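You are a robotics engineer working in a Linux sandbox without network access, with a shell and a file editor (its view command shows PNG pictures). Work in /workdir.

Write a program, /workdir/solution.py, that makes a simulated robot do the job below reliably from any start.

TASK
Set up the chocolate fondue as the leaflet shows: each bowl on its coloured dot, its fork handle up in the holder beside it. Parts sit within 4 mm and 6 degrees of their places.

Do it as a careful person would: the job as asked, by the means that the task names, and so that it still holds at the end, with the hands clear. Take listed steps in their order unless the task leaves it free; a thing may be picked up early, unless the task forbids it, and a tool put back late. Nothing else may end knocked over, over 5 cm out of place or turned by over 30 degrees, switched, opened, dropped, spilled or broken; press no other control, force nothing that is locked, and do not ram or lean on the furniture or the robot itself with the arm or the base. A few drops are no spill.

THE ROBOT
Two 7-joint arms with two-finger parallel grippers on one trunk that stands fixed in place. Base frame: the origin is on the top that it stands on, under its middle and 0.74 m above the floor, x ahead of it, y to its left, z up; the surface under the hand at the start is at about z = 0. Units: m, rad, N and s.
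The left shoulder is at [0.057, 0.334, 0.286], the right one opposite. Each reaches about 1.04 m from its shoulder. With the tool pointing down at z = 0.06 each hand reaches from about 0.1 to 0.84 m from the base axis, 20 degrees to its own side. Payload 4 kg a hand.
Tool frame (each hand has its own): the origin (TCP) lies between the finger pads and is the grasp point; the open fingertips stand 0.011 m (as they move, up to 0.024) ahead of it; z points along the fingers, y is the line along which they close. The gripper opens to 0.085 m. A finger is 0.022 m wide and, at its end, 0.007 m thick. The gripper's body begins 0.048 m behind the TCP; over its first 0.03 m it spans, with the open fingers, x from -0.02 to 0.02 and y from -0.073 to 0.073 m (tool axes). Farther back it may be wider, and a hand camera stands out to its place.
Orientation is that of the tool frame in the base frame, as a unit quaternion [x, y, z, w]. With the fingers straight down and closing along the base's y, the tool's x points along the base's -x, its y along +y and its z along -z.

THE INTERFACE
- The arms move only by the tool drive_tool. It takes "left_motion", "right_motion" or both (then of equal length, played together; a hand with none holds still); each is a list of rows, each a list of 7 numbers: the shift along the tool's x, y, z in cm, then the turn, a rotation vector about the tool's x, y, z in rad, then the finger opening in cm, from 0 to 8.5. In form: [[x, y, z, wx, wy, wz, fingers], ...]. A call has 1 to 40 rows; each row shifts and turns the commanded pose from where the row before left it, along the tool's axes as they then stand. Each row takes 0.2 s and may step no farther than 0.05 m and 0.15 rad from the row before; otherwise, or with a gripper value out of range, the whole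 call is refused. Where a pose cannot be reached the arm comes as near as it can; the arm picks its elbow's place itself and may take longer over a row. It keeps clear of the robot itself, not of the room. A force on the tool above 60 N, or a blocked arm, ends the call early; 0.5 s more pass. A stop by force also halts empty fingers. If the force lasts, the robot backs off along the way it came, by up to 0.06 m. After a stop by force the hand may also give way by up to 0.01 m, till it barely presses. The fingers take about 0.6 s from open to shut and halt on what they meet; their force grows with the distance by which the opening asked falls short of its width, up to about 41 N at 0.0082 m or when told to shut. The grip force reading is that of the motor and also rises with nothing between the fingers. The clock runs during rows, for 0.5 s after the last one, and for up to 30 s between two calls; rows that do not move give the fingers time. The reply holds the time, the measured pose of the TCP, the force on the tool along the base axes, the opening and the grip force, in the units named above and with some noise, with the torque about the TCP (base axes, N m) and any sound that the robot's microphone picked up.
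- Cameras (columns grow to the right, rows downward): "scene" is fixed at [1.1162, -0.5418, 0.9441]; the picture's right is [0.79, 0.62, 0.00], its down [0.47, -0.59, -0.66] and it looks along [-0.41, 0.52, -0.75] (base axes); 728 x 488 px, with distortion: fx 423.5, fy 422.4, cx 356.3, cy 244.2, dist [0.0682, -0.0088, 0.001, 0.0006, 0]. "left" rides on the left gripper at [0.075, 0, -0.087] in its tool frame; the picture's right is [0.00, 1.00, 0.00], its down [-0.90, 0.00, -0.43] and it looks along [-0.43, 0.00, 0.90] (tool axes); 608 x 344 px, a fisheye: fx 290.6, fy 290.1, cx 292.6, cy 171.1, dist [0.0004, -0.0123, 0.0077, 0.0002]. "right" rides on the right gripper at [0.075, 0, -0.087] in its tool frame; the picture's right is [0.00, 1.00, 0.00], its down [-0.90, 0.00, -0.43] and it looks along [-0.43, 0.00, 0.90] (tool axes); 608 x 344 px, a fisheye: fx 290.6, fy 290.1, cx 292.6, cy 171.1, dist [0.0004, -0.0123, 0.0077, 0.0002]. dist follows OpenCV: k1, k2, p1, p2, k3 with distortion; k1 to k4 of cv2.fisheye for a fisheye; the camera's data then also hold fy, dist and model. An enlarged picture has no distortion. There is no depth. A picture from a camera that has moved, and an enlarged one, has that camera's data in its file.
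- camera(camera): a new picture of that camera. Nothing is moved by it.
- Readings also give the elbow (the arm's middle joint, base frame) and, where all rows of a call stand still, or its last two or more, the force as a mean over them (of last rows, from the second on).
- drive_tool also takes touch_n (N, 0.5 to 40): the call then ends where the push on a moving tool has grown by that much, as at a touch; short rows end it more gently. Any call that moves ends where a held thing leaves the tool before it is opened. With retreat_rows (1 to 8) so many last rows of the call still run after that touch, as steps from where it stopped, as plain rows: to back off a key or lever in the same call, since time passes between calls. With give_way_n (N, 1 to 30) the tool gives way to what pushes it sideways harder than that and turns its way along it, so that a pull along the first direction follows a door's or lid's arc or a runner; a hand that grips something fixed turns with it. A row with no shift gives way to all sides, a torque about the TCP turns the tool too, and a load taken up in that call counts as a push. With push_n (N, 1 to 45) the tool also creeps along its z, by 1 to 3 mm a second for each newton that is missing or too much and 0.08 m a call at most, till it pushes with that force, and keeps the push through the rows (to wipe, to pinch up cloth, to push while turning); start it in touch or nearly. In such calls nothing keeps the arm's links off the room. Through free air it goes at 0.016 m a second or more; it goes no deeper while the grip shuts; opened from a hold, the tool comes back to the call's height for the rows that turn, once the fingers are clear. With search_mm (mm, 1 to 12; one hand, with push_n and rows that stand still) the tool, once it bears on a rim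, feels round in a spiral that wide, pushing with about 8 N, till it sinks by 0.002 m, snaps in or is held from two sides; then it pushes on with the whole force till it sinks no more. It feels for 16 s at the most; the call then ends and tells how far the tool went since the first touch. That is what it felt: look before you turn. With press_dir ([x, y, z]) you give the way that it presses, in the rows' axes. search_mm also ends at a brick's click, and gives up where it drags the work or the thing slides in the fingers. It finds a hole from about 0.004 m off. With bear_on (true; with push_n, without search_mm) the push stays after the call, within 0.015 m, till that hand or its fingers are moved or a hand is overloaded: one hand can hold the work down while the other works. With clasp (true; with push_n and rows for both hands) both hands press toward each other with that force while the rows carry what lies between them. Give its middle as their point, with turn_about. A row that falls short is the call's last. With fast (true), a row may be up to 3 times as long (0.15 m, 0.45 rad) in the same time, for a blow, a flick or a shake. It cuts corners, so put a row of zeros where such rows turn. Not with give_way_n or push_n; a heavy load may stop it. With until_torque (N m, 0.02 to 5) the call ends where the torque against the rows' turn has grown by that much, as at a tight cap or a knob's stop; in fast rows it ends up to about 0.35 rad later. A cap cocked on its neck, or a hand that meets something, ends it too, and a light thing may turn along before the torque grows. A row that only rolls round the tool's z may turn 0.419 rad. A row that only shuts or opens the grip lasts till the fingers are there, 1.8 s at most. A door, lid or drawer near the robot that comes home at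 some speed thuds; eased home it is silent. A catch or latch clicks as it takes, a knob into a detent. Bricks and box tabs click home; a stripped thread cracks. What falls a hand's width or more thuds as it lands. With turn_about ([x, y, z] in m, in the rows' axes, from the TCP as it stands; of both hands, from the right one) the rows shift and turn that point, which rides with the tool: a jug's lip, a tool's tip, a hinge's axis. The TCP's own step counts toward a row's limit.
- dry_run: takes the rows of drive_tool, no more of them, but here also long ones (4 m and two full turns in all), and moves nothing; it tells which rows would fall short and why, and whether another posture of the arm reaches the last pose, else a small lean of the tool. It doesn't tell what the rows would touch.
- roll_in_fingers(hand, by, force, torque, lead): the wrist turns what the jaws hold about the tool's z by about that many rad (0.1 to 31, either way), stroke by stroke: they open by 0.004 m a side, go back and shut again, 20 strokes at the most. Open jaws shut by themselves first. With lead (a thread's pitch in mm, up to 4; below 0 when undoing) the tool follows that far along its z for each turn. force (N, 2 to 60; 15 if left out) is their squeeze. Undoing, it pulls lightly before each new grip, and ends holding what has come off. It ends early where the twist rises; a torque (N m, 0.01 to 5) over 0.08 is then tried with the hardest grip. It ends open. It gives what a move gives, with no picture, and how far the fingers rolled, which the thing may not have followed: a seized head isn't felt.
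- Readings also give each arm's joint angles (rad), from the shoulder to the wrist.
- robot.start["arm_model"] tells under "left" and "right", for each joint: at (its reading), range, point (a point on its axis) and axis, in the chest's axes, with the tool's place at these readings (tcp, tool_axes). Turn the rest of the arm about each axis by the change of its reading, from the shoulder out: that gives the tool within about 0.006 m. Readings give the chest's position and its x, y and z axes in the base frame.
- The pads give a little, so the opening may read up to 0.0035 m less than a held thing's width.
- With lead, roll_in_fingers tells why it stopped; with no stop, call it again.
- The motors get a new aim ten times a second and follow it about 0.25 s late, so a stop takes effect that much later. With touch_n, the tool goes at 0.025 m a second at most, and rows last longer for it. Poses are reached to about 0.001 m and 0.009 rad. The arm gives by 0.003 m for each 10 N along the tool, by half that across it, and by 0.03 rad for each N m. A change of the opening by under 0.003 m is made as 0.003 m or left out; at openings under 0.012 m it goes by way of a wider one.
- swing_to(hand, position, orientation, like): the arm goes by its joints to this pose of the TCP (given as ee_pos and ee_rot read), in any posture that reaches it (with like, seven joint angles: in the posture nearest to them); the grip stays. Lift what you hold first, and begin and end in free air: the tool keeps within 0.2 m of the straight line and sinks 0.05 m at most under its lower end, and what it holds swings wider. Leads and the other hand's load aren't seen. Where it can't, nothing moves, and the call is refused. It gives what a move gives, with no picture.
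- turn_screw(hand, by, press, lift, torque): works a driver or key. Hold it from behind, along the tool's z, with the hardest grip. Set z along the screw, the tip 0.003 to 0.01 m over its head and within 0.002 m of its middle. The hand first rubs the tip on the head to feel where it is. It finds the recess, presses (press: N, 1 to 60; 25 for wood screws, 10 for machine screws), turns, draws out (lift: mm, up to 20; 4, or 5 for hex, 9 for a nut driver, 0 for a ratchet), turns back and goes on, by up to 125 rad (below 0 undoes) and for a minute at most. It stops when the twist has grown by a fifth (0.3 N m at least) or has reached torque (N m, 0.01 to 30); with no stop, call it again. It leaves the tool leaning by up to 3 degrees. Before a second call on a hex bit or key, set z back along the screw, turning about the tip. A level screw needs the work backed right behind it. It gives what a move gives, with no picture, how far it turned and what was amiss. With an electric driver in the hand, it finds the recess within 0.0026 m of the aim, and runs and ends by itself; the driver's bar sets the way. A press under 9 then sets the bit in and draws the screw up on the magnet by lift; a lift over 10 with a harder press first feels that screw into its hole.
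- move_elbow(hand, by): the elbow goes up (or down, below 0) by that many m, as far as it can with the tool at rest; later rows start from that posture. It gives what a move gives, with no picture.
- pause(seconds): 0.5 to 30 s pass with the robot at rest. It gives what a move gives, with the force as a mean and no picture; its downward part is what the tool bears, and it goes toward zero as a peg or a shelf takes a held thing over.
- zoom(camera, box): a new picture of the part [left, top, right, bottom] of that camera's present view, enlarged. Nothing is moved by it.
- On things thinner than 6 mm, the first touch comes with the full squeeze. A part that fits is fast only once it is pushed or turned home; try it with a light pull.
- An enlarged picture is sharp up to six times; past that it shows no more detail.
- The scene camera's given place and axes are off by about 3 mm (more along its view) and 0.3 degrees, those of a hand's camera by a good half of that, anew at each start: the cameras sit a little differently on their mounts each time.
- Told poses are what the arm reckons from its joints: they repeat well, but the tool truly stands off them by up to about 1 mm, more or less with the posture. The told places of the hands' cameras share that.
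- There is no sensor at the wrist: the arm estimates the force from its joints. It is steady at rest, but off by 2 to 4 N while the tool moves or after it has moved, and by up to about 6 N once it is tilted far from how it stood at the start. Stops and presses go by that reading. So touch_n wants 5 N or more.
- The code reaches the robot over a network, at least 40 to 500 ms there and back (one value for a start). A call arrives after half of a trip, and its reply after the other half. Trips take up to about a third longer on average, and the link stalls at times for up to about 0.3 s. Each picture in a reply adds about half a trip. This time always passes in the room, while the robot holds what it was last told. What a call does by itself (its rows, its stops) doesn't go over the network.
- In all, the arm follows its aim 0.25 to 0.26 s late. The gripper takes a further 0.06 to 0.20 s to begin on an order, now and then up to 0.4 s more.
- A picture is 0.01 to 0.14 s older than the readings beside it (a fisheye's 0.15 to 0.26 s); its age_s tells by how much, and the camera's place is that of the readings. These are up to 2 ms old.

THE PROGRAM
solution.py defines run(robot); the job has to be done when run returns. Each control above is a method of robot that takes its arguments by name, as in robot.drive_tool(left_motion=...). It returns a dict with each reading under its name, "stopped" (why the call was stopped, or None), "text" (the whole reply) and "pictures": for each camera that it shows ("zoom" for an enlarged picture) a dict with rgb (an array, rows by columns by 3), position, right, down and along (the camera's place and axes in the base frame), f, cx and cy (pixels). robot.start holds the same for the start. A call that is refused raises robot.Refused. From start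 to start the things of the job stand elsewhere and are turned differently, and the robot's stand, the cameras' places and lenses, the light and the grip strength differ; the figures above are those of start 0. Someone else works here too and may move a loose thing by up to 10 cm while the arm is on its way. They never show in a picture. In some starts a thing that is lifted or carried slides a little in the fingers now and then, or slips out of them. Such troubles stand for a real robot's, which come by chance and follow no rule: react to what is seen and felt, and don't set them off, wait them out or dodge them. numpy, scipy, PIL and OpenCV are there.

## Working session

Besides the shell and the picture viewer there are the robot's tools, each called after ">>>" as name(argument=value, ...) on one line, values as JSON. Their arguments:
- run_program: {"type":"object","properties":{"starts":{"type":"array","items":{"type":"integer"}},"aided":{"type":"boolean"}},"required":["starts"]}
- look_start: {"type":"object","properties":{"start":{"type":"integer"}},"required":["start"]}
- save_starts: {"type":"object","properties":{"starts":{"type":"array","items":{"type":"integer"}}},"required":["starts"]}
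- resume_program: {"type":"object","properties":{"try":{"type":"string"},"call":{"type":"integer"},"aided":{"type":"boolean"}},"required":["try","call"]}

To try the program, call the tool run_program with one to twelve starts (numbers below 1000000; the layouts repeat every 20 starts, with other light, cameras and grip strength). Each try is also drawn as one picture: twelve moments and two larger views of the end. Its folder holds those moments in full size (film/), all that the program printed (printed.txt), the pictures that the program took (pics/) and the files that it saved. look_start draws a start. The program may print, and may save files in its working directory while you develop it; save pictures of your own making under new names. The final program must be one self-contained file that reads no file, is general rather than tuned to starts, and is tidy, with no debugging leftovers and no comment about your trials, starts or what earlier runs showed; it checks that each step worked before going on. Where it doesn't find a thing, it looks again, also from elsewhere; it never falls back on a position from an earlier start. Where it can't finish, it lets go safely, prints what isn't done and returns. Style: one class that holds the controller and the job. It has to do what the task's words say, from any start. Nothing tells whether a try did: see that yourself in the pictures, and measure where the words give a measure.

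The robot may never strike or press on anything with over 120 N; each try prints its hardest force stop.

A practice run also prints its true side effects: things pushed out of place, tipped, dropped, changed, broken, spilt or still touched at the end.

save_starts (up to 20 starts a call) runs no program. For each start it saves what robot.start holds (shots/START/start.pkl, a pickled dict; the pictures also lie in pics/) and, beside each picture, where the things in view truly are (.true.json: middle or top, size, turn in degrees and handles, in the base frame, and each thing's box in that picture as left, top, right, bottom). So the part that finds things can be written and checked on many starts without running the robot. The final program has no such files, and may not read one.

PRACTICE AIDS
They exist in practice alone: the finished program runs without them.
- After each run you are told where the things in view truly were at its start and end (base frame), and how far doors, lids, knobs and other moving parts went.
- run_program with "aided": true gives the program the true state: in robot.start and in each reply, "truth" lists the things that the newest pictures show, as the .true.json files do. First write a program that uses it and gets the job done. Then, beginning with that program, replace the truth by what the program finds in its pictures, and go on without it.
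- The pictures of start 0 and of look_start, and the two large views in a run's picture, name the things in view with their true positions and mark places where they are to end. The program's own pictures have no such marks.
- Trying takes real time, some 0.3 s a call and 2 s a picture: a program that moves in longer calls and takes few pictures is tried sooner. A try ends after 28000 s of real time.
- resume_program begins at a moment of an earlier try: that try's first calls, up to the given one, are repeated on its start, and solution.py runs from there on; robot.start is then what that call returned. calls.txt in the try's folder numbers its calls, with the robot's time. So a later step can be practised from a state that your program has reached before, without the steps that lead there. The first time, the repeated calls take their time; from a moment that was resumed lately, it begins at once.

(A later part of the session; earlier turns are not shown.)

View /workdir/scratch/a.png

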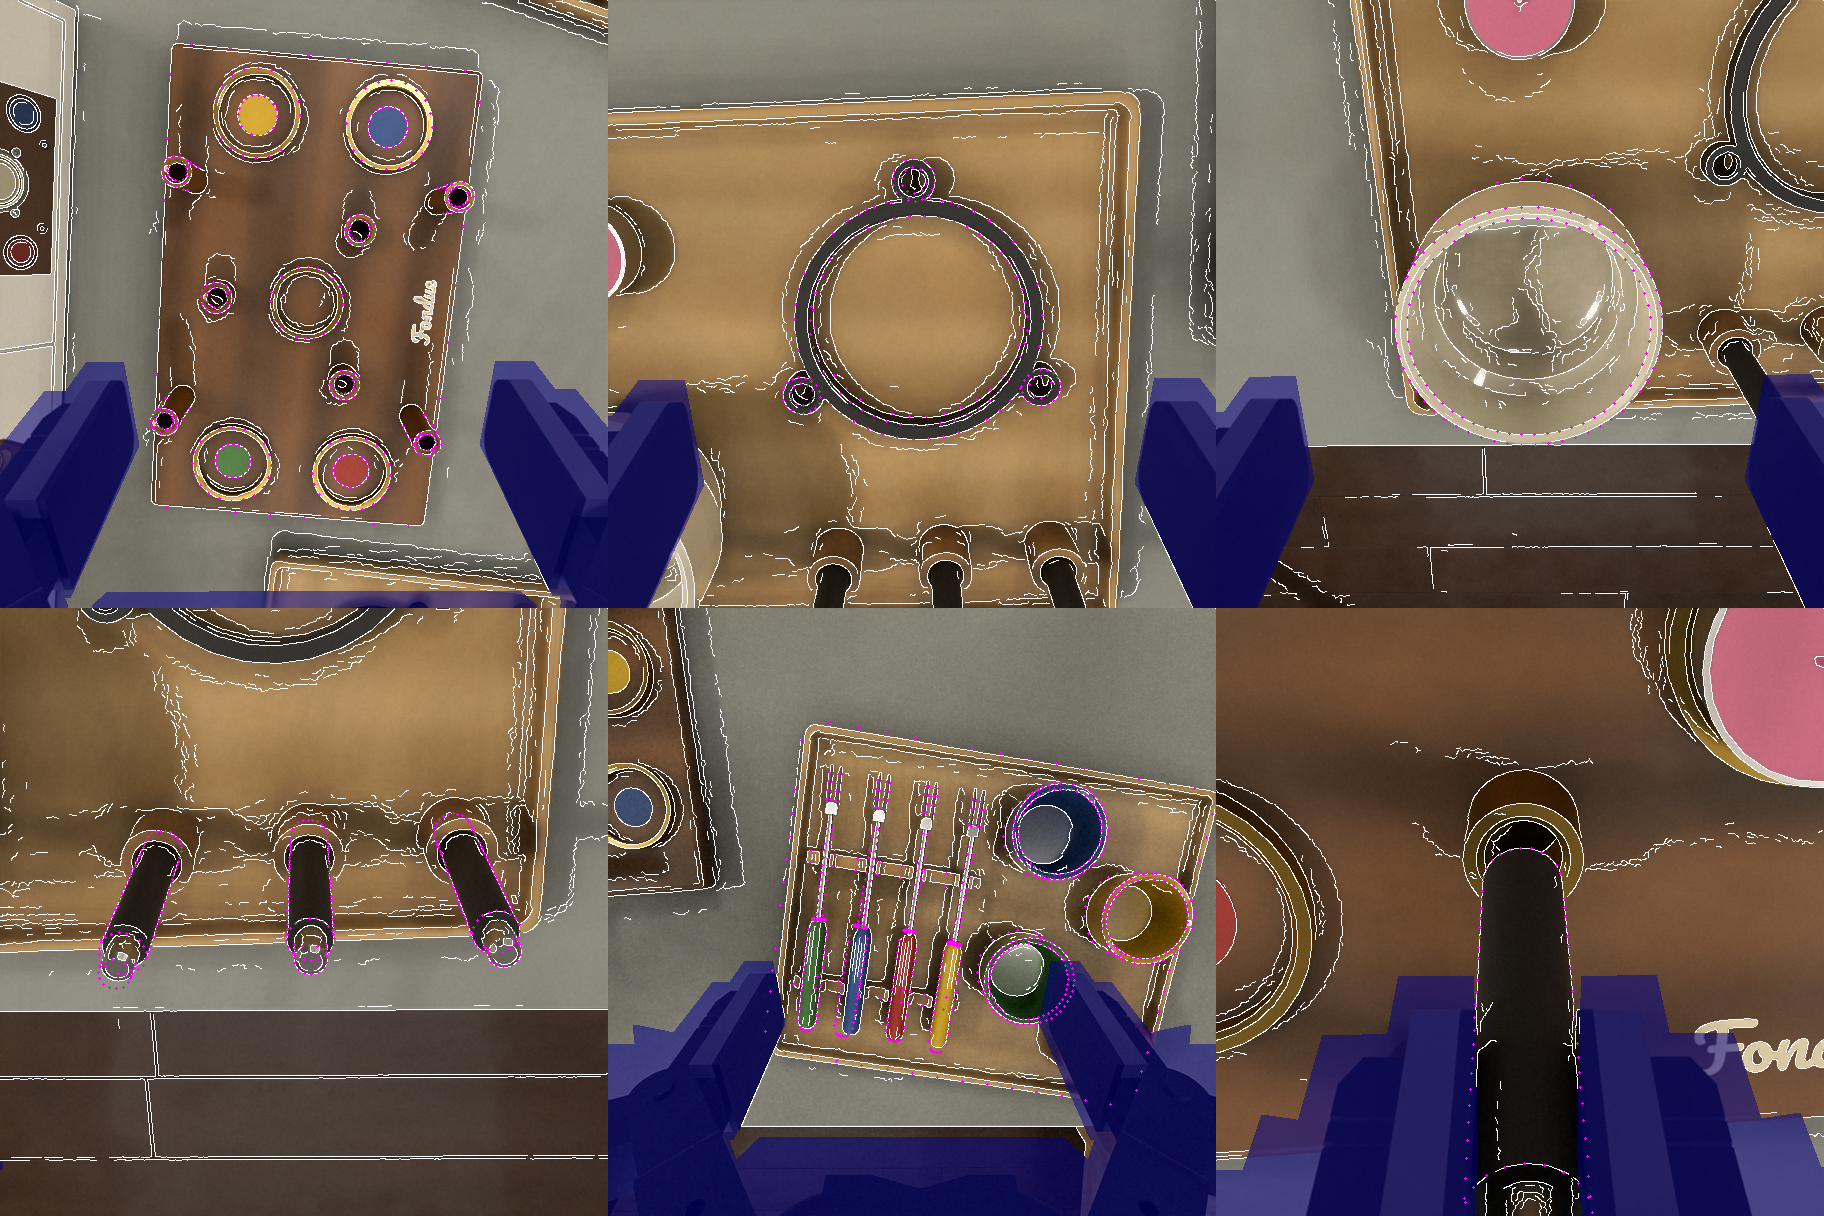

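```bash
cd /workdir; ls -la . src scratch runs; cat src/a_shapes.py
```

```text
.:
total 44
drwxr-xr-x  8 agent agent 4096 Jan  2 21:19 .
drwxr-xr-x 22 root  root  4096 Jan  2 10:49 ..
drwxr-xr-x  2 agent agent 4096 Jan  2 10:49 pics
drwxr-xr-x  7 agent agent 4096 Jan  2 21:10 runs
drwxr-xr-x  2 agent agent 4096 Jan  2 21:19 scratch
drwxr-xr-x 20 agent agent 4096 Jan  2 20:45 shots
-rw-r--r--  1 agent agent 6197 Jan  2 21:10 solution.py
drwxr-xr-x  2 agent agent 4096 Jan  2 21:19 src
drwxr-xr-x  3 agent agent 4096 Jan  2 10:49 start0

runs:
total 28
drwxr-xr-x 7 agent agent 4096 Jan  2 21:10 .
drwxr-xr-x 8 agent agent 4096 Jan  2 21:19 ..
drwxr-xr-x 4 agent agent 4096 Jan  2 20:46 002_start0
drwxr-xr-x 4 agent agent 4096 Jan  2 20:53 003_start0
drwxr-xr-x 4 agent agent 4096 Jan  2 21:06 004_start0
drwxr-xr-x 4 agent agent 4096 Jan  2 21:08 005_start0
drwxr-xr-x 4 agent agent 4096 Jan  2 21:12 006_start0

scratch:
total 15644
drwxr-xr-x 2 agent agent    4096 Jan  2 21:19 .
drwxr-xr-x 8 agent agent    4096 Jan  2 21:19 ..
-rw-r--r-- 1 agent agent     839 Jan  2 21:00 P.pkl
-rw-r--r-- 1 agent agent 2672713 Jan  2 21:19 a.png
-rw-r--r-- 1 agent agent 2431412 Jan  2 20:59 b.png
-rw-r--r-- 1 agent agent    2077 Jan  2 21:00 ba.py
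-rw-r--r-- 1 agent agent    3476 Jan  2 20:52 base.py
-rw-r--r-- 1 agent agent 2047045 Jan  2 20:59 c.png
-rw-r--r-- 1 agent agent     176 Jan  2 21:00 camfix_r0.npy
-rw-r--r-- 1 agent agent    1921 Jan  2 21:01 m2.py
-rw-r--r-- 1 agent agent    2522 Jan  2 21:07 meas.py
-rw-r--r-- 1 agent agent 3014296 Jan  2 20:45 scenes0.png
-rw-r--r-- 1 agent agent 3118407 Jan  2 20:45 scenes1.png
-rw-r--r-- 1 agent agent 2684513 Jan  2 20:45 scenes2.png
-rw-r--r-- 1 agent agent    1730 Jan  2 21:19 t1.py
-rw-r--r-- 1 agent agent    1398 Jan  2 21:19 vt.py

src:
total 40
drwxr-xr-x 2 agent agent  4096 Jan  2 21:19 .
drwxr-xr-x 8 agent agent  4096 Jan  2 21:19 ..
-rw-r--r-- 1 agent agent  8761 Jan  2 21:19 a_shapes.py
-rw-r--r-- 1 agent agent 13334 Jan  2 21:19 b_vision.py
-rw-r--r-- 1 agent agent  1652 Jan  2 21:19 c_body.py
"""Set up the chocolate fondue in the leaflet's order: tealight, legs, ring, pot, bowls, forks.

Every thing is found by fitting its outline to the edges in a picture. The hand cameras are
calibrated on the board first. Each part is looked at before it is gripped, measured again in the
fingers above its place, lowered by touch, and checked after it is let go.
Poses are 4 x 4 matrices; lengths are in metres, except in the shape tables, which use millimetres.
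"""
import cv2
import numpy as np
from scipy.spatial import cKDTree
from scipy.spatial.transform import Rotation

MM = 0.001
HANDS = ("left", "right")
SIDE = {"left": 1.0, "right": -1.0}
OTHER = {"left": "right", "right": "left"}


# ---------------------------------------------------------------- rigid motions

def rigid(shift=(0, 0, 0), turn=(0, 0, 0)):
    """Pose(s) from a shift and a rotation vector."""
    shift, turn = np.broadcast_arrays(np.asarray(shift, float), np.asarray(turn, float))
    pose = np.zeros(shift.shape[:-1] + (4, 4))
    axes = Rotation.from_rotvec(turn.reshape(-1, 3).copy()).as_matrix()
    pose[..., :3, :3] = axes.reshape(shift.shape + (3,))
    pose[..., :3, 3] = shift
    pose[..., 3, 3] = 1
    return pose


def about(axis, angle):
    """Turn(s) about axis 0, 1 or 2."""
    return rigid(turn=np.multiply.outer(angle, np.eye(3)[axis]))


def along(axis, length):
    """Shift(s) along axis 0, 1 or 2."""
    return rigid(np.multiply.outer(length, np.eye(3)[axis]))


def invert(pose):
    back = np.zeros_like(pose)
    back[..., :3, :3] = np.swapaxes(pose[..., :3, :3], -1, -2)
    back[..., :3, 3] = -np.einsum("...ji,...j->...i", pose[..., :3, :3], pose[..., :3, 3])
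    back[..., 3, 3] = 1
    return back


def apply(pose, points):
    return points @ np.swapaxes(pose[..., :3, :3], -1, -2) + pose[..., None, :3, 3]


def turn_of(pose):
    vectors = Rotation.from_matrix(pose[..., :3, :3].reshape(-1, 3, 3)).as_rotvec()
    return vectors.reshape(pose.shape[:-2] + (3,))


def length(vectors):
    return np.sqrt((vectors * vectors).sum(-1))


def apart(a, b):
    """Distance and angle between poses."""
    return length(a[..., :3, 3] - b[..., :3, 3]), length(turn_of(invert(a) @ b))


def blend(a, b, shares):
    """Poses on the straight way from a to b."""
    step = invert(a) @ b
    return a @ rigid(np.multiply.outer(shares, step[:3, 3]), np.multiply.outer(shares, turn_of(step)))


def full_turn(count):
    return np.arange(count) * 2 * np.pi / count


DOWN = about(1, np.pi)


# ---------------------------------------------------------------- shapes
# A shape has its z along its axis and its origin in the middle of its foot. It consists of
#   edges:  rows of point, direction and the normals of the two faces that meet there,
#   walls:  rows of x, y, z, radius and side, for the outline of round walls,
#   spots:  rows of colour, points and weight: where a colour shows (or, below 0, does not),
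#   tubes:  x, y, inner and outer radius, lower and upper z; and boxes: middle and half sizes.

def circle(r, z, count, x=0.0, y=0.0):
    angles = full_turn(count) + 0.05
    return np.stack([x + r * np.cos(angles), y + r * np.sin(angles), np.full(count, float(z))], 1)


def rim(r, z, count, x=0.0, y=0.0, face=1, wall=1):
    """A round edge between a face (1 up, -1 down, 0 hidden) and a wall (1 outer, -1 inner, 0 hidden)."""
    out = circle(1, 0, count)
    return np.hstack([circle(r, z, count, x, y) * MM, np.cross([0, 0, 1], out),
                      np.tile([0, 0, face], (count, 1)), wall * out])


def border(half_x, half_y, z, count, x=0.0, y=0.0):
    """The four upper edges of a box."""
    rows = []
    for out, side in ((np.array([1, 0, 0]), np.array([0, 1, 0])), (np.array([0, 1, 0]), np.array([1, 0, 0]))):
        for sign in (-1, 1):
            for share in np.linspace(-0.88, 0.88, count):
                point = (sign * out + share * side) * [half_x, half_y, 0] + [x, y, z]
                rows.append([*point * MM, *side, 0, 0, 1, 0, 0, 0])
    return np.array(rows)


def wall(r, low, high, count, x=0.0, y=0.0):
    return np.array([[x * MM, y * MM, z * MM, r * MM, side]
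                     for z in np.linspace(low, high, count) for side in (-1, 1)])


def rod(low, high, count, x=0.0, y=0.0):
    return np.array([[x, y, z] for z in np.linspace(low, high, count)])


def make_shape(edges, spots, walls=(), tubes=(), boxes=(), middle=0.0):
    return dict(edges=np.vstack(edges), walls=np.vstack([np.zeros((0, 5)), *walls]),
                spots=[(colour, np.array(points) * MM, weight) for colour, points, weight in spots],
                tubes=np.array(tubes, float).reshape(-1, 6) * MM,
                boxes=np.array(boxes, float).reshape(-1, 6) * MM, middle=middle * MM)


BOARD_TOP = 18
DOTS = {"green": (-40, -112), "red": (40, -112), "yellow": (-40, 112), "blue": (40, 112)}
HOLDERS = {colour: (76 * np.sign(x), 70 * np.sign(y)) for colour, (x, y) in DOTS.items()}
SOCKETS = [(55.4 * np.cos(a), 55.4 * np.sin(a)) for a in full_turn(3) + np.pi]
LEG_CUPS = [(85, y) for y in (17, 64, 111)]

BOARD = make_shape(
    edges=[rim(23, 24, 24), border(94.5, 149.5, 17.2, 8)]
    + [rim(r, z, 20, *at, wall=0) for at in DOTS.values() for r, z in ((12, 18), (26, 23))]
    + [rim(r, z, 14, *at, wall=0) for at in SOCKETS for r, z in ((9.5, 34), (6.4, 32.5))]
    + [rim(r, z, 14, *at, wall=0) for at in HOLDERS.values() for r, z in ((7.7, 63), (5.2, 61.5))],
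    walls=[wall(7.7, 28, 56, 4, *at) for at in HOLDERS.values()],
    spots=[(colour, circle(6, 18, 3, *at), 0.25) for colour, at in DOTS.items()],
    tubes=[(0, 0, 19.5, 23, 0, 24)] + [(*at, 22.5, 26, 0, 23) for at in DOTS.values()]
    + [(*at, 0, 9.5, 0, 34) for at in SOCKETS] + [(*at, 0, 7.7, 0, 63) for at in HOLDERS.values()],
    boxes=[(0, 0, 9, 95, 150, 9)], middle=18)


def tray_shape(edges, tubes=(), boxes=()):
    rims = [(s * 110, 0, 7, 2.5, 135, 8) for s in (-1, 1)] + [(0, s * 132.5, 7, 112.5, 2.5, 8) for s in (-1, 1)]
    floor = [(x, y, 5) for x in (-95, -30, 30, 95) for y in (-120, -40, 40, 120)]
    around = [(x, y, 0) for x in (-130, 130) for y in (-100, 0, 100)]
    return make_shape(edges=[border(112.3, 134.8, 13, 14), *edges], tubes=tubes,
                      spots=[("wood", floor, 1), ("wood", around, -0.5)],
                      boxes=[(0, 0, 0, 112.5, 135, 5), *rims, *boxes], middle=13)


POT_TRAY = tray_shape([rim(11, 25, 10, *at) for at in LEG_CUPS], tubes=[(*at, 7.5, 11, 0, 25) for at in LEG_CUPS])
FORK_TRAY = tray_shape([border(4, 58, 21, 8, x, -66)[:16] for x in (-28, 54)],
                       boxes=[(x, -66, 12, 4, 58, 12) for x in (-28, 54)])

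TEALIGHT = make_shape(
    edges=[rim(18, 14, 40, wall=0), rim(19, 14, 40), rim(19, 0, 24, face=-1)],
    spots=[("pink", circle(13, 14, 8), 1), ("pink", circle(26, 14, 8), -0.7)],
    tubes=[(0, 0, 0, 19, 0, 15)], middle=10)

LEG = make_shape(
    edges=[rim(6, 75, 20), rim(4, 85.8, 14), rim(6, 1, 24, face=-1)],
    walls=[wall(6, 4, 73, 24), wall(4, 78, 85, 4)],
    spots=[("black", rod(25, 68, 7), 1), ("black", rod(82, 86, 2), -0.2),
           ("black", np.vstack([circle(16, z, 4) for z in (40, 60)]), -0.6)],
    tubes=[(0, 0, 0, 6, 0, 87)], middle=50)

RING = make_shape(
    edges=[rim(48.3, 9, 48), rim(42.3, 9, 48, wall=0), rim(48.3, 0, 36, face=0), rim(42.3, 0, 36, face=0, wall=-1)]
    + [rim(7.7, 9, 18, *at) for at in SOCKETS] + [rim(4.7, 8, 10, *at, wall=0) for at in SOCKETS],
    spots=[("black", circle(45.3, 7, 12), 0.7), ("black", circle(33, 7, 6), -0.7),
           ("black", np.vstack([circle(5.5, 7, 3, *at) for at in SOCKETS]), 0.3)],
    tubes=[(0, 0, 42.3, 48.3, 0, 9)] + [(*at, 0, 7.7, 0, 9) for at in SOCKETS], middle=7)

POT = make_shape(
    edges=[rim(46.8, 61, 56), rim(42.7, 60, 56, wall=0), rim(47, 24, 32, face=-1)],
    walls=[wall(47, 28, 57, 5)],
    spots=[("cream", circle(45, 61, 10), 0.6), ("cream", circle(36, 52, 6), 0.4)],
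    tubes=[(0, 0, 43, 47, 0, 61), (0, 0, 0, 43, 0, 26)], middle=50)


def bowl_shape(colour):
    return make_shape(
        edges=[rim(27.9, 35, 48), rim(24.7, 34, 48, wall=0), rim(28, 11, 28, face=-1)],
        walls=[wall(28, 14, 32, 4)],
        spots=[(colour, circle(26, 34, 10), 1), (colour, circle(40, 30, 8), -0.5)],
        tubes=[(0, 0, 0, 28, 0, 35)], middle=28)


def fork_shape(colour):
    return make_shape(
        edges=[rim(4.3, 96, 20, face=-1), rim(4, 171, 20)],
        walls=[wall(6, 103, 166, 16), wall(1.7, 33, 93, 14), wall(1.1, 4, 20, 4, 0, -2.8), wall(1.1, 4, 20, 4, 0, 2.8)],
        spots=[(colour, rod(100, 167, 8), 1), (colour, np.vstack([rod(84, 90, 2), rod(178, 184, 2)]), -0.5),
               (colour, np.vstack([circle(15, z, 4) for z in (115, 150)]), -0.4)],
        tubes=[(0, 0, 0, 6, 96, 171), (0, 0, 0, 3.5, 0, 96)], middle=130)
```

```bash
cd /workdir; cat src/b_vision.py src/c_body.py; cat scratch/vt.py scratch/t1.py
```

```text
# ---------------------------------------------------------------- pictures

EDGE_BINS = 10
EDGE_ANGLE_WEIGHT = 3.0
# Hue (degrees), its width, and the least strength of each colour, in log ratios to the grey table.
HUES = {"red": (3, 15, 0.55), "pink": (25, 16, 0.25), "green": (-143, 30, 0.25), "blue": (125, 30, 0.25),
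        "yellow": (-82, 12, 0.7), "wood": (-58, 16, 0.3), "cream": (-58, 35, 0.06)}


def pixels(view, points):
    """Where points, given in the camera's axes, show in its picture."""
    x, y, z = points[..., 0], points[..., 1], np.maximum(points[..., 2], 0.005)
    k = view.get("dist")
    if view.get("model") == "fisheye":
        r = np.hypot(x, y) + 1e-12
        t = np.arctan2(r, z)
        scale = t * np.polyval([*k[::-1], 1], t * t) / r
        u, v = x * scale, y * scale
    else:
        u, v = x / z, y / z
        if k is not None:
            r2 = np.minimum(u * u + v * v, 2.0)
            scale = 1 + r2 * (k[0] + r2 * (k[1] + r2 * k[4]))
            u, v = (u * scale + 2 * k[2] * u * v + k[3] * (r2 + 2 * u * u),
                    v * scale + 2 * k[3] * u * v + k[2] * (r2 + 2 * v * v))
    return np.stack([view["cx"] + view["f"] * u, view["cy"] + view.get("fy", view["f"]) * v], -1)


def told_pose(picture):
    pose = np.eye(4)
    axes = np.column_stack([picture["right"], picture["down"], picture["along"]])
    pose[:3, :3] = Rotation.from_matrix(axes).as_matrix()
    pose[:3, 3] = picture["position"]
    return pose


def colour_ratios(rgb):
    smooth = cv2.GaussianBlur(rgb.astype(np.float32), (0, 0), 1.0) + 4
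    return np.log(smooth[..., 0] / smooth[..., 1]), np.log(smooth[..., 2] / smooth[..., 1]), smooth.mean(-1)


def colour_cast(rgb):
    red, blue, light = colour_ratios(rgb)
    grey = (abs(red) < 0.2) & (abs(blue) < 0.25) & (light > 70) & (light < 235)
    return (np.median(red[grey]), np.median(blue[grey])) if grey.mean() > 0.03 else (0.04, -0.07)


def likeness(view, colour):
    """For each pixel, how much it looks like the colour, from 0 to 1."""
    maps = view["maps"]
    if "ratios" not in maps:
        maps["ratios"] = colour_ratios(view["rgb"])
    if colour not in maps:
        red, blue, light = maps["ratios"]
        red, blue = red - view["cast"][0], blue - view["cast"][1]
        strength = np.hypot(red, blue)
        usual = np.median(light[view["free"]])
        if colour == "black":
            like = np.clip((0.95 - light / usual) / 0.4, 0, 1) * np.clip((0.5 - strength) / 0.25, 0, 1)
        else:
            hue, width, least = HUES[colour]
            off = (np.degrees(np.arctan2(blue, red)) - hue + 180) % 360 - 180
            like = np.exp(-0.5 * (off / width) ** 4) * np.clip(2.5 * strength / least - 1.5, 0, 1)
            if colour == "cream":
                like *= np.clip((0.55 - strength) / 0.2, 0, 1) * np.clip(2.5 * light / usual - 1.5, 0, 1)
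        maps[colour] = like.astype(np.float32)
    return maps[colour]


def edge_key(places, angles):
    return np.concatenate([places, EDGE_ANGLE_WEIGHT * np.stack([np.cos(2 * angles), np.sin(2 * angles)], -1)], -1)


def edges_of(view):
    """The picture's edges: a search tree of their places and directions, and distance maps by direction."""
    maps = view["maps"]
    if "edges" not in maps:
        smooth = cv2.GaussianBlur(view["rgb"].astype(np.float32), (0, 0), view["blur"])
        gx, gy = cv2.Scharr(smooth, -1, 1, 0) / 32, cv2.Scharr(smooth, -1, 0, 1) / 32
        xx, xy, yy = (gx * gx).sum(-1), (gx * gy).sum(-1), (gy * gy).sum(-1)
        size = np.sqrt(np.hypot(xx - yy, 2 * xy))
        angle = 0.5 * np.arctan2(2 * xy, xx - yy)
        least = np.maximum(0.016 * (smooth.mean(-1) + 25), 2.6 * np.median(size))
        rows, cols = np.indices(size.shape, dtype=np.float32)
        ahead, behind = (cv2.remap(size, cols + s * np.cos(angle), rows + s * np.sin(angle), cv2.INTER_LINEAR,
                                   borderMode=cv2.BORDER_REPLICATE) for s in (1, -1))
        crest = (size > ahead) & (size >= behind) & (size > least) & view["free"]
        _, labels, stats, _ = cv2.connectedComponentsWithStats(crest.astype(np.uint8))
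        crest &= stats[labels, cv2.CC_STAT_AREA] >= 7
        crest[0, 0] = True
        nudge = 0.5 * (ahead - behind)[crest] / np.maximum((2 * size - ahead - behind)[crest], 1e-6)
        found = angle[crest]
        places = np.stack([cols[crest] + nudge * np.cos(found), rows[crest] + nudge * np.sin(found)], 1)
        distances = []
        for middle in np.arange(EDGE_BINS) * np.pi / EDGE_BINS:
            alike = crest & (abs(np.cos(angle - middle)) > np.cos(0.36))
            distances.append(cv2.distanceTransform((~alike).astype(np.uint8), cv2.DIST_L2, 3))
        maps["edges"] = cKDTree(edge_key(places, found)), np.array(distances)
    return maps["edges"]


def cells(view, places):
    """Row and column of picture places, and whether they are in the picture and not behind the own hand."""
    height, width = view["free"].shape
    cols, rows = np.rint(np.clip(places, -5, 5000)).astype(int).T
    inside = (cols > 1) & (cols < width - 2) & (rows > 1) & (rows < height - 2)
    rows, cols = (rows * inside).T, (cols * inside).T
    return rows, cols, inside.T & view["free"][rows, cols]


def outline(shape, view, relative):
    """The outline of a shape at poses in the camera's axes.

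    Gives its points, their places, normal directions and metres per pixel, and which face the camera.
    """
    eye = invert(relative)[:, None, :3, 3]
    edges, walls = shape["edges"], shape["walls"]
    sight = eye - edges[:, :3]
    facing = np.maximum((sight * edges[:, 6:9]).sum(-1), (sight * edges[:, 9:]).sum(-1)) > 0
    off = eye[..., :2] - walls[:, :2]
    share = walls[:, 3] / np.maximum(length(off), 1e-6)
    bearing = np.arctan2(off[..., 1], off[..., 0]) + walls[:, 4] * np.arccos(np.minimum(share, 1))
    sides = walls[:, :3] + walls[:, 3:4] * np.stack([np.cos(bearing), np.sin(bearing), 0 * bearing], -1)
    points = np.concatenate([np.broadcast_to(edges[:, :3], sight.shape), sides], 1)
    ways = np.vstack([edges[:, 3:6], np.tile([0, 0, 1.0], (len(walls), 1))])
    seen = apply(relative, points)
    places = pixels(view, seen)
    way = pixels(view, apply(relative, points + 0.3 * MM * ways)) - places
    angles = np.arctan2(way[..., 0], -way[..., 1])
    return points, places, angles, np.maximum(seen[..., 2], 0.02) / view["f"], np.hstack([facing, share < 0.9])


def paint_score(shape, view, poses):
    """How well the colours in the picture agree with the shape at each pose."""
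    relative = invert(view["pose"]) @ poses
    score = 0.0
    for colour, points, weight in shape["spots"]:
        rows, cols, visible = cells(view, pixels(view, apply(relative, points)))
        shown = np.maximum(visible.sum(1), 0.5 * len(points))
        score = score + weight * (likeness(view, colour)[rows, cols] * visible).sum(1) / shown
    return score


def edge_score(shape, view, poses, slack=0.0):
    """The share of the shape's outline in view that lies on edges of the picture, and the share in view."""
    _, places, angles, scale, facing = outline(shape, view, invert(view["pose"]) @ poses)
    rows, cols, visible = cells(view, places)
    visible &= facing
    bins = np.rint(angles * EDGE_BINS / np.pi).astype(int) % EDGE_BINS
    off = edges_of(view)[1][bins, rows, cols] / np.maximum(max(slack, 0.3 * MM) / scale, 1.5)
    count = visible.sum(1)
    on_edge = (np.exp(-0.5 * off * off) * visible).sum(1)
    return on_edge / np.maximum(count, 0.3 * facing.sum(1) + 1), count / (facing.sum(1) + 1)


def moved(base, pivot, change):
    return pivot @ rigid(change[..., :3], change[..., 3:6]) @ invert(pivot) @ base


def settle(shape, views, base, pivot, change, spread, reach):
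    """Draw the shape onto the nearest edges, from several starts at once.

    A change is a shift and a turn in the pivot's axes; six more numbers move the camera on its
    mount. The spread tells how large each of them is expected to be, with 0 for those that are fixed.
    """
    free = np.flatnonzero(spread)
    probes = np.vstack([np.zeros(len(spread)), 1e-5 * np.eye(len(spread))[free]])
    change = change.copy()
    for gate in np.r_[np.geomspace(max(reach, 0.4 * MM), 0.3 * MM, 8), [0.3 * MM] * 3]:
        trials = change + probes[:, None]
        poses = moved(base, pivot, trials)
        mount = rigid(trials[..., 6:9], trials[..., 9:]) if len(spread) > 6 else np.eye(4)
        matrix = np.tile(np.diag(spread[free] ** -2.0), (len(change), 1, 1))
        pull = -change[:, free] / spread[free] ** 2
        for view in views:
            relative = invert(view["pose"] @ mount) @ poses
            points, places, angles, scale, facing = outline(shape, view, relative[0])
            tree = edges_of(view)[0]
            nearest = tree.data[tree.query(edge_key(np.clip(places, -999, 4999), angles))[1]]
            normal = np.stack([np.cos(angles), np.sin(angles)], -1) * scale[..., None]
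            off = ((nearest[..., :2] - places) * normal).sum(-1)
            width = np.maximum(gate, 1.1 * scale)
            alike = length(nearest[..., 2:] - edge_key(places, angles)[..., 2:]) < EDGE_ANGLE_WEIGHT
            near = length(nearest[..., :2] - places) * scale < 2.5 * width
            weight = (cells(view, places)[2] & facing & alike & near) / (1 + (2 * off / width) ** 2) ** 2
            weight = weight / (0.5 * width) ** 2 * 20 / len(points[0])
            slope = ((pixels(view, apply(relative[1:], points)) - places) * normal).sum(-1) / 1e-5
            matrix += np.einsum("ikp,kp,jkp->kij", slope, weight, slope)
            pull += np.einsum("ikp,kp->ki", slope, weight * off)
        change[:, free] += np.linalg.solve(matrix, pull[..., None])[..., 0]
    return change


def rate(shape, views, poses, slack=0.0):
    """Edge agreement, colour agreement and share in view of poses, over several pictures."""
    edge, shown = np.array([edge_score(shape, view, poses, slack) for view in views]).transpose(1, 0, 2)
    paint = np.array([paint_score(shape, view, poses) for view in views])
    weight = (shown + 1e-3) / (shown + 1e-3).sum(0)
    return (edge * weight).sum(0), (paint * weight).sum(0), shown.max(0)


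def best_of(shape, views, poses, penalty=0.0):
    edge, paint, shown = rate(shape, views, poses)
    best = np.argmax(edge + 0.4 * paint - penalty)
    return dict(pose=poses[best], edge=edge[best], paint=paint[best], shown=shown[best],
                score=edge[best] + 0.4 * paint[best])


def middle_of(shape, pose):
    return pose[..., :3, 3] + shape["middle"] * pose[..., :3, 2]


def fit(shape, views, guess, spread, pivot=None, tries=900):
    """The pose near a guess that agrees best with the pictures."""
    spread = np.asarray(spread, float)
    pivot = rigid(middle_of(shape, guess)) if pivot is None else pivot
    changes = np.random.default_rng(0).normal(size=(tries, 6)) * spread
    changes[:tries // 3] *= 0.35
    changes[0] = 0
    reach = max(0.35 * spread[:3].max(), 0.015 * spread[3:].max(), 0.7 * MM)
    edge, paint, _ = rate(shape, views, moved(guess, pivot, changes), 0.6 * reach)
    chosen = np.r_[0, np.argsort(-edge - 0.4 * paint)[:15]]
    changes = settle(shape, views, guess, pivot, changes[chosen], spread, reach)
    penalty = 0.003 * ((changes / np.maximum(spread, 1e-9)) ** 2).sum(1)
    return best_of(shape, views, moved(guess, pivot, changes), penalty)


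def scan(shape, view, rest, turns, area, spread, step=4 * MM):
    """Search an area (middle, half size) for a shape in a resting pose; the distinct finds, best first."""
    (x, y), half = area
    ticks = np.arange(-half, half + step / 2, step)
    grid = np.stack(np.meshgrid(x + ticks, y + ticks, [0.0]), -1).reshape(-1, 3)
    centre = middle_of(shape, rest)
    rest = rigid([-centre[0], -centre[1], 0]) @ rest
    grid = grid[cells(view, pixels(view, apply(invert(view["pose"]), grid + [0, 0, centre[2]])))[2]]
    if not len(grid):
        return []
    pool, paints = [], []
    for turned in about(2, np.asarray(turns, float)) @ rest:
        poses = np.tile(turned, (len(grid), 1, 1))
        poses[:, :3, 3] += grid
        paint = paint_score(shape, view, poses)
        keep = np.argsort(-paint)[:4000 // len(turns) + 60]
        pool.append(poses[keep])
        paints.append(paint[keep])
    pool, paints = np.concatenate(pool), np.concatenate(paints)
    pool = pool[np.argsort(-edge_score(shape, view, pool, 0.6 * step)[0] - 0.6 * paints)]
    starts = distinct(shape, pool[:600], 1.9 * step, 40)
    pivots = rigid(middle_of(shape, starts))
    changes = settle(shape, [view], starts, pivots, np.zeros((len(starts), 6)), np.asarray(spread, float), step)
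    poses = moved(starts, pivots, changes)
    edge, paint, _ = rate(shape, [view], poses)
    poses = distinct(shape, poses[np.argsort(-edge - 0.4 * paint)], 0.02, 5, any_turn=True)
    return [best_of(shape, [view], pose[None]) for pose in poses]


def distinct(shape, poses, gap, most, any_turn=False):
    """The first poses of a ranking that differ from all before them."""
    kept = []
    while len(poses) and len(kept) < most:
        kept.append(poses[0])
        far = length(middle_of(shape, poses) - middle_of(shape, poses[0])) > gap
        poses = poses[far | ((apart(poses, poses[0])[1] > 0.3) & (not any_turn))]
    return np.array(kept)


# ---------------------------------------------------------------- the robot's body

def fingertip(width):
    """How far the fingertips stand ahead of the TCP at an opening."""
    return 0.024 - 0.013 * (max(width - 0.01, 0) / 0.075) ** 2


def hand_blocks(width):
    """Corner points of the pieces of the gripper that its own camera sees, in the tool's axes."""
    half, tip = width / 2 / MM, fingertip(width) / MM
    joint = (58 + 0.2 * half, -62 - 0.5 * half)
    pieces = [(11.5, [(half, tip), (half + 7.5, tip), (half, tip - 39), (half + 7.5, tip - 39)]),
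              (8.0, [(half + 7, tip - 6), (half + 15, tip - 6), (half + 7, tip - 39), (half + 15, tip - 39)]),
              (15.0, [(half + 3, tip - 37), (half + 34, tip - 37), (half + 34, tip - 55), (half + 3, tip - 52)]),
              (20.0, [(half + 1.5, tip - 40), (half + 14, tip - 37), (20, -76), (7, -76)]),
              (15.0, [(half + 17, tip - 46), (half + 34, tip - 42), (joint[0] + 9, joint[1]), (joint[0] - 12, joint[1])]),
              (16.0, [(0, -47), (24, -47), (42, -75), (0, -75)])]
    return [np.array([[x, side * y, z] for x in (-deep, deep) for y, z in corners]) * MM
            for deep, corners in pieces for side in (-1, 1)]


def hand_mask(view, width, mount):
    """Which pixels of a hand camera's picture the gripper leaves free."""
    hidden = np.zeros(view["rgb"].shape[:2], np.uint8)
    for block in hand_blocks(width):
        corners = np.clip(pixels(view, apply(invert(mount), block)), -3000, 3000).astype(np.int32)
        cv2.fillConvexPoly(hidden, cv2.convexHull(corners), 1)
    return cv2.dilate(hidden, np.ones((5, 5), np.uint8)) == 0
import sys,time,pickle; sys.path.insert(0,'/workdir/scratch')
from meas import load,sheet
exec(''.join(open(f'/workdir/src/{n}.py').read() for n in ['a_shapes','b_vision','c_body']))
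MOUNT=np.eye(4); MOUNT[:3,:3]=np.column_stack([[0,1,0],[-.9025,0,-.4306],[-.4306,0,.9025]]); MOUNT[:3,3]=[.0752,0,-.0866]
def mkview(p,fixp=np.eye(4),w=None):
    v=dict(p); v['pose']=told_pose(p)@fixp; v['maps']={}; v['cast']=(0.03,-0.1); v['blur']=1.0
    v['free']=hand_mask(v,p.get('w',.085) if w is None else w,MOUNT@fixp) if p.get('cam')!='scene' else np.ones(p['rgb'].shape[:2],bool); return v
def draw(v,items,edges=True,scale=1):
    im=v['rgb'].copy(); im[~v['free']]=im[~v['free']]//2+np.array([0,0,70],'u1')
    if edges:
        d=edges_of(v)[0].data[:,:2]; d=np.clip(np.rint(d).astype(int),0,np.array(im.shape[1::-1])-1); im[d[:,1],d[:,0]]=(255,255,255)
    if scale!=1: im=cv2.resize(im,None,fx=scale,fy=scale,interpolation=cv2.INTER_AREA if scale<1 else cv2.INTER_LINEAR)
    for sh,pose in items:
        _,u,a,s,f=outline(sh,v,(invert(v['pose'])@pose)[None])
        for q in u[0][f[0]]:
            if abs(q).max()<3000: cv2.circle(im,tuple(np.rint((q+.5)*scale-.5).astype(int)),1,(255,0,255),-1)
    return im
def show(n,r,frame=np.eye(4)):
    P=invert(frame)@r['pose']; print(n,np.round(P[:3,3]*1000,2),np.round(np.degrees(turn_of(P)),2),'e%.2f p%.2f s%.2f'%(r['edge'],r['paint'],r['shown']))
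exec(open('/workdir/scratch/vt.py').read())
S=load('003_start0'); c=np.load('scratch/camfix_r0.npy'); FX=rigid(c[:3],c[3:])
ims=[]; t=time.time()
v=mkview(S['b2'],FX); r=scan(BOARD,v,np.eye(4),full_turn(72),((.55,0),.15),[.01,.01,.003,0,0,.1],8*MM); print(time.time()-t); [show('board',x) for x in r[:2]]; ims.append(draw(v,[(BOARD,r[0]['pose'])]))
up=rigid([0,0,.005]); sp=[.01,.01,.002,0.003,0.003,.1]
v=mkview(S['ring0'],FX); t=time.time(); r=scan(RING,v,up,full_turn(24)[:8],((.63,-.3),.2),sp); print(time.time()-t); [show('ring',x) for x in r[:2]]; ims.append(draw(v,[(RING,r[0]['pose'])]))
v=mkview(S['pot0'],FX); r=scan(POT,v,up,[0],((.63,-.3),.2),sp); [show('pot',x) for x in r[:2]]; ims.append(draw(v,[(POT,r[0]['pose'])]))
v=mkview(S['legs0'],FX); r=scan(LEG,v,up,[0],((.63,-.3),.2),sp); [show('leg',x) for x in r[:4]]; ims.append(draw(v,[(LEG,x['pose']) for x in r[:3]]))
v=mkview(S['fork0']); it=[]
for col in DOTS:
    t=time.time(); sh=fork_shape(col); r=scan(sh,v,rigid([0,0,.023])@about(1,np.pi/2),full_turn(36),((.65,.33),.2),sp); [show(col+' fork',x) for x in r[:2]]; it.append((sh,r[0]['pose']))
    sh=bowl_shape(col); r=scan(sh,v,up,[0],((.65,.33),.2),sp); [show(col+' bowl',x) for x in r[:2]]; it.append((sh,r[0]['pose'])); print(time.time()-t)
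r=scan(FORK_TRAY,v,np.eye(4),full_turn(72),((.65,.33),.15),[.01,.01,.001,0,0,.1],10*MM); [show('tray',x) for x in r[:2]]; it.append((FORK_TRAY,r[0]['pose']))
ims.append(draw(v,it))
S4=load('004_start0'); v=mkview(S4['leg_above1'],FX); tool=v['pose']@invert(MOUNT@FX)
r=fit(LEG,[v],tool@rigid([0,0,.075])@DOWN,[.003,.0005,.003,.005,.06,0],tool@rigid([0,0,.012])); show('leg in hand',r,tool@DOWN); ims.append(draw(v,[(LEG,r['pose'])]))
sheet(ims,'scratch/a.png',3)
```

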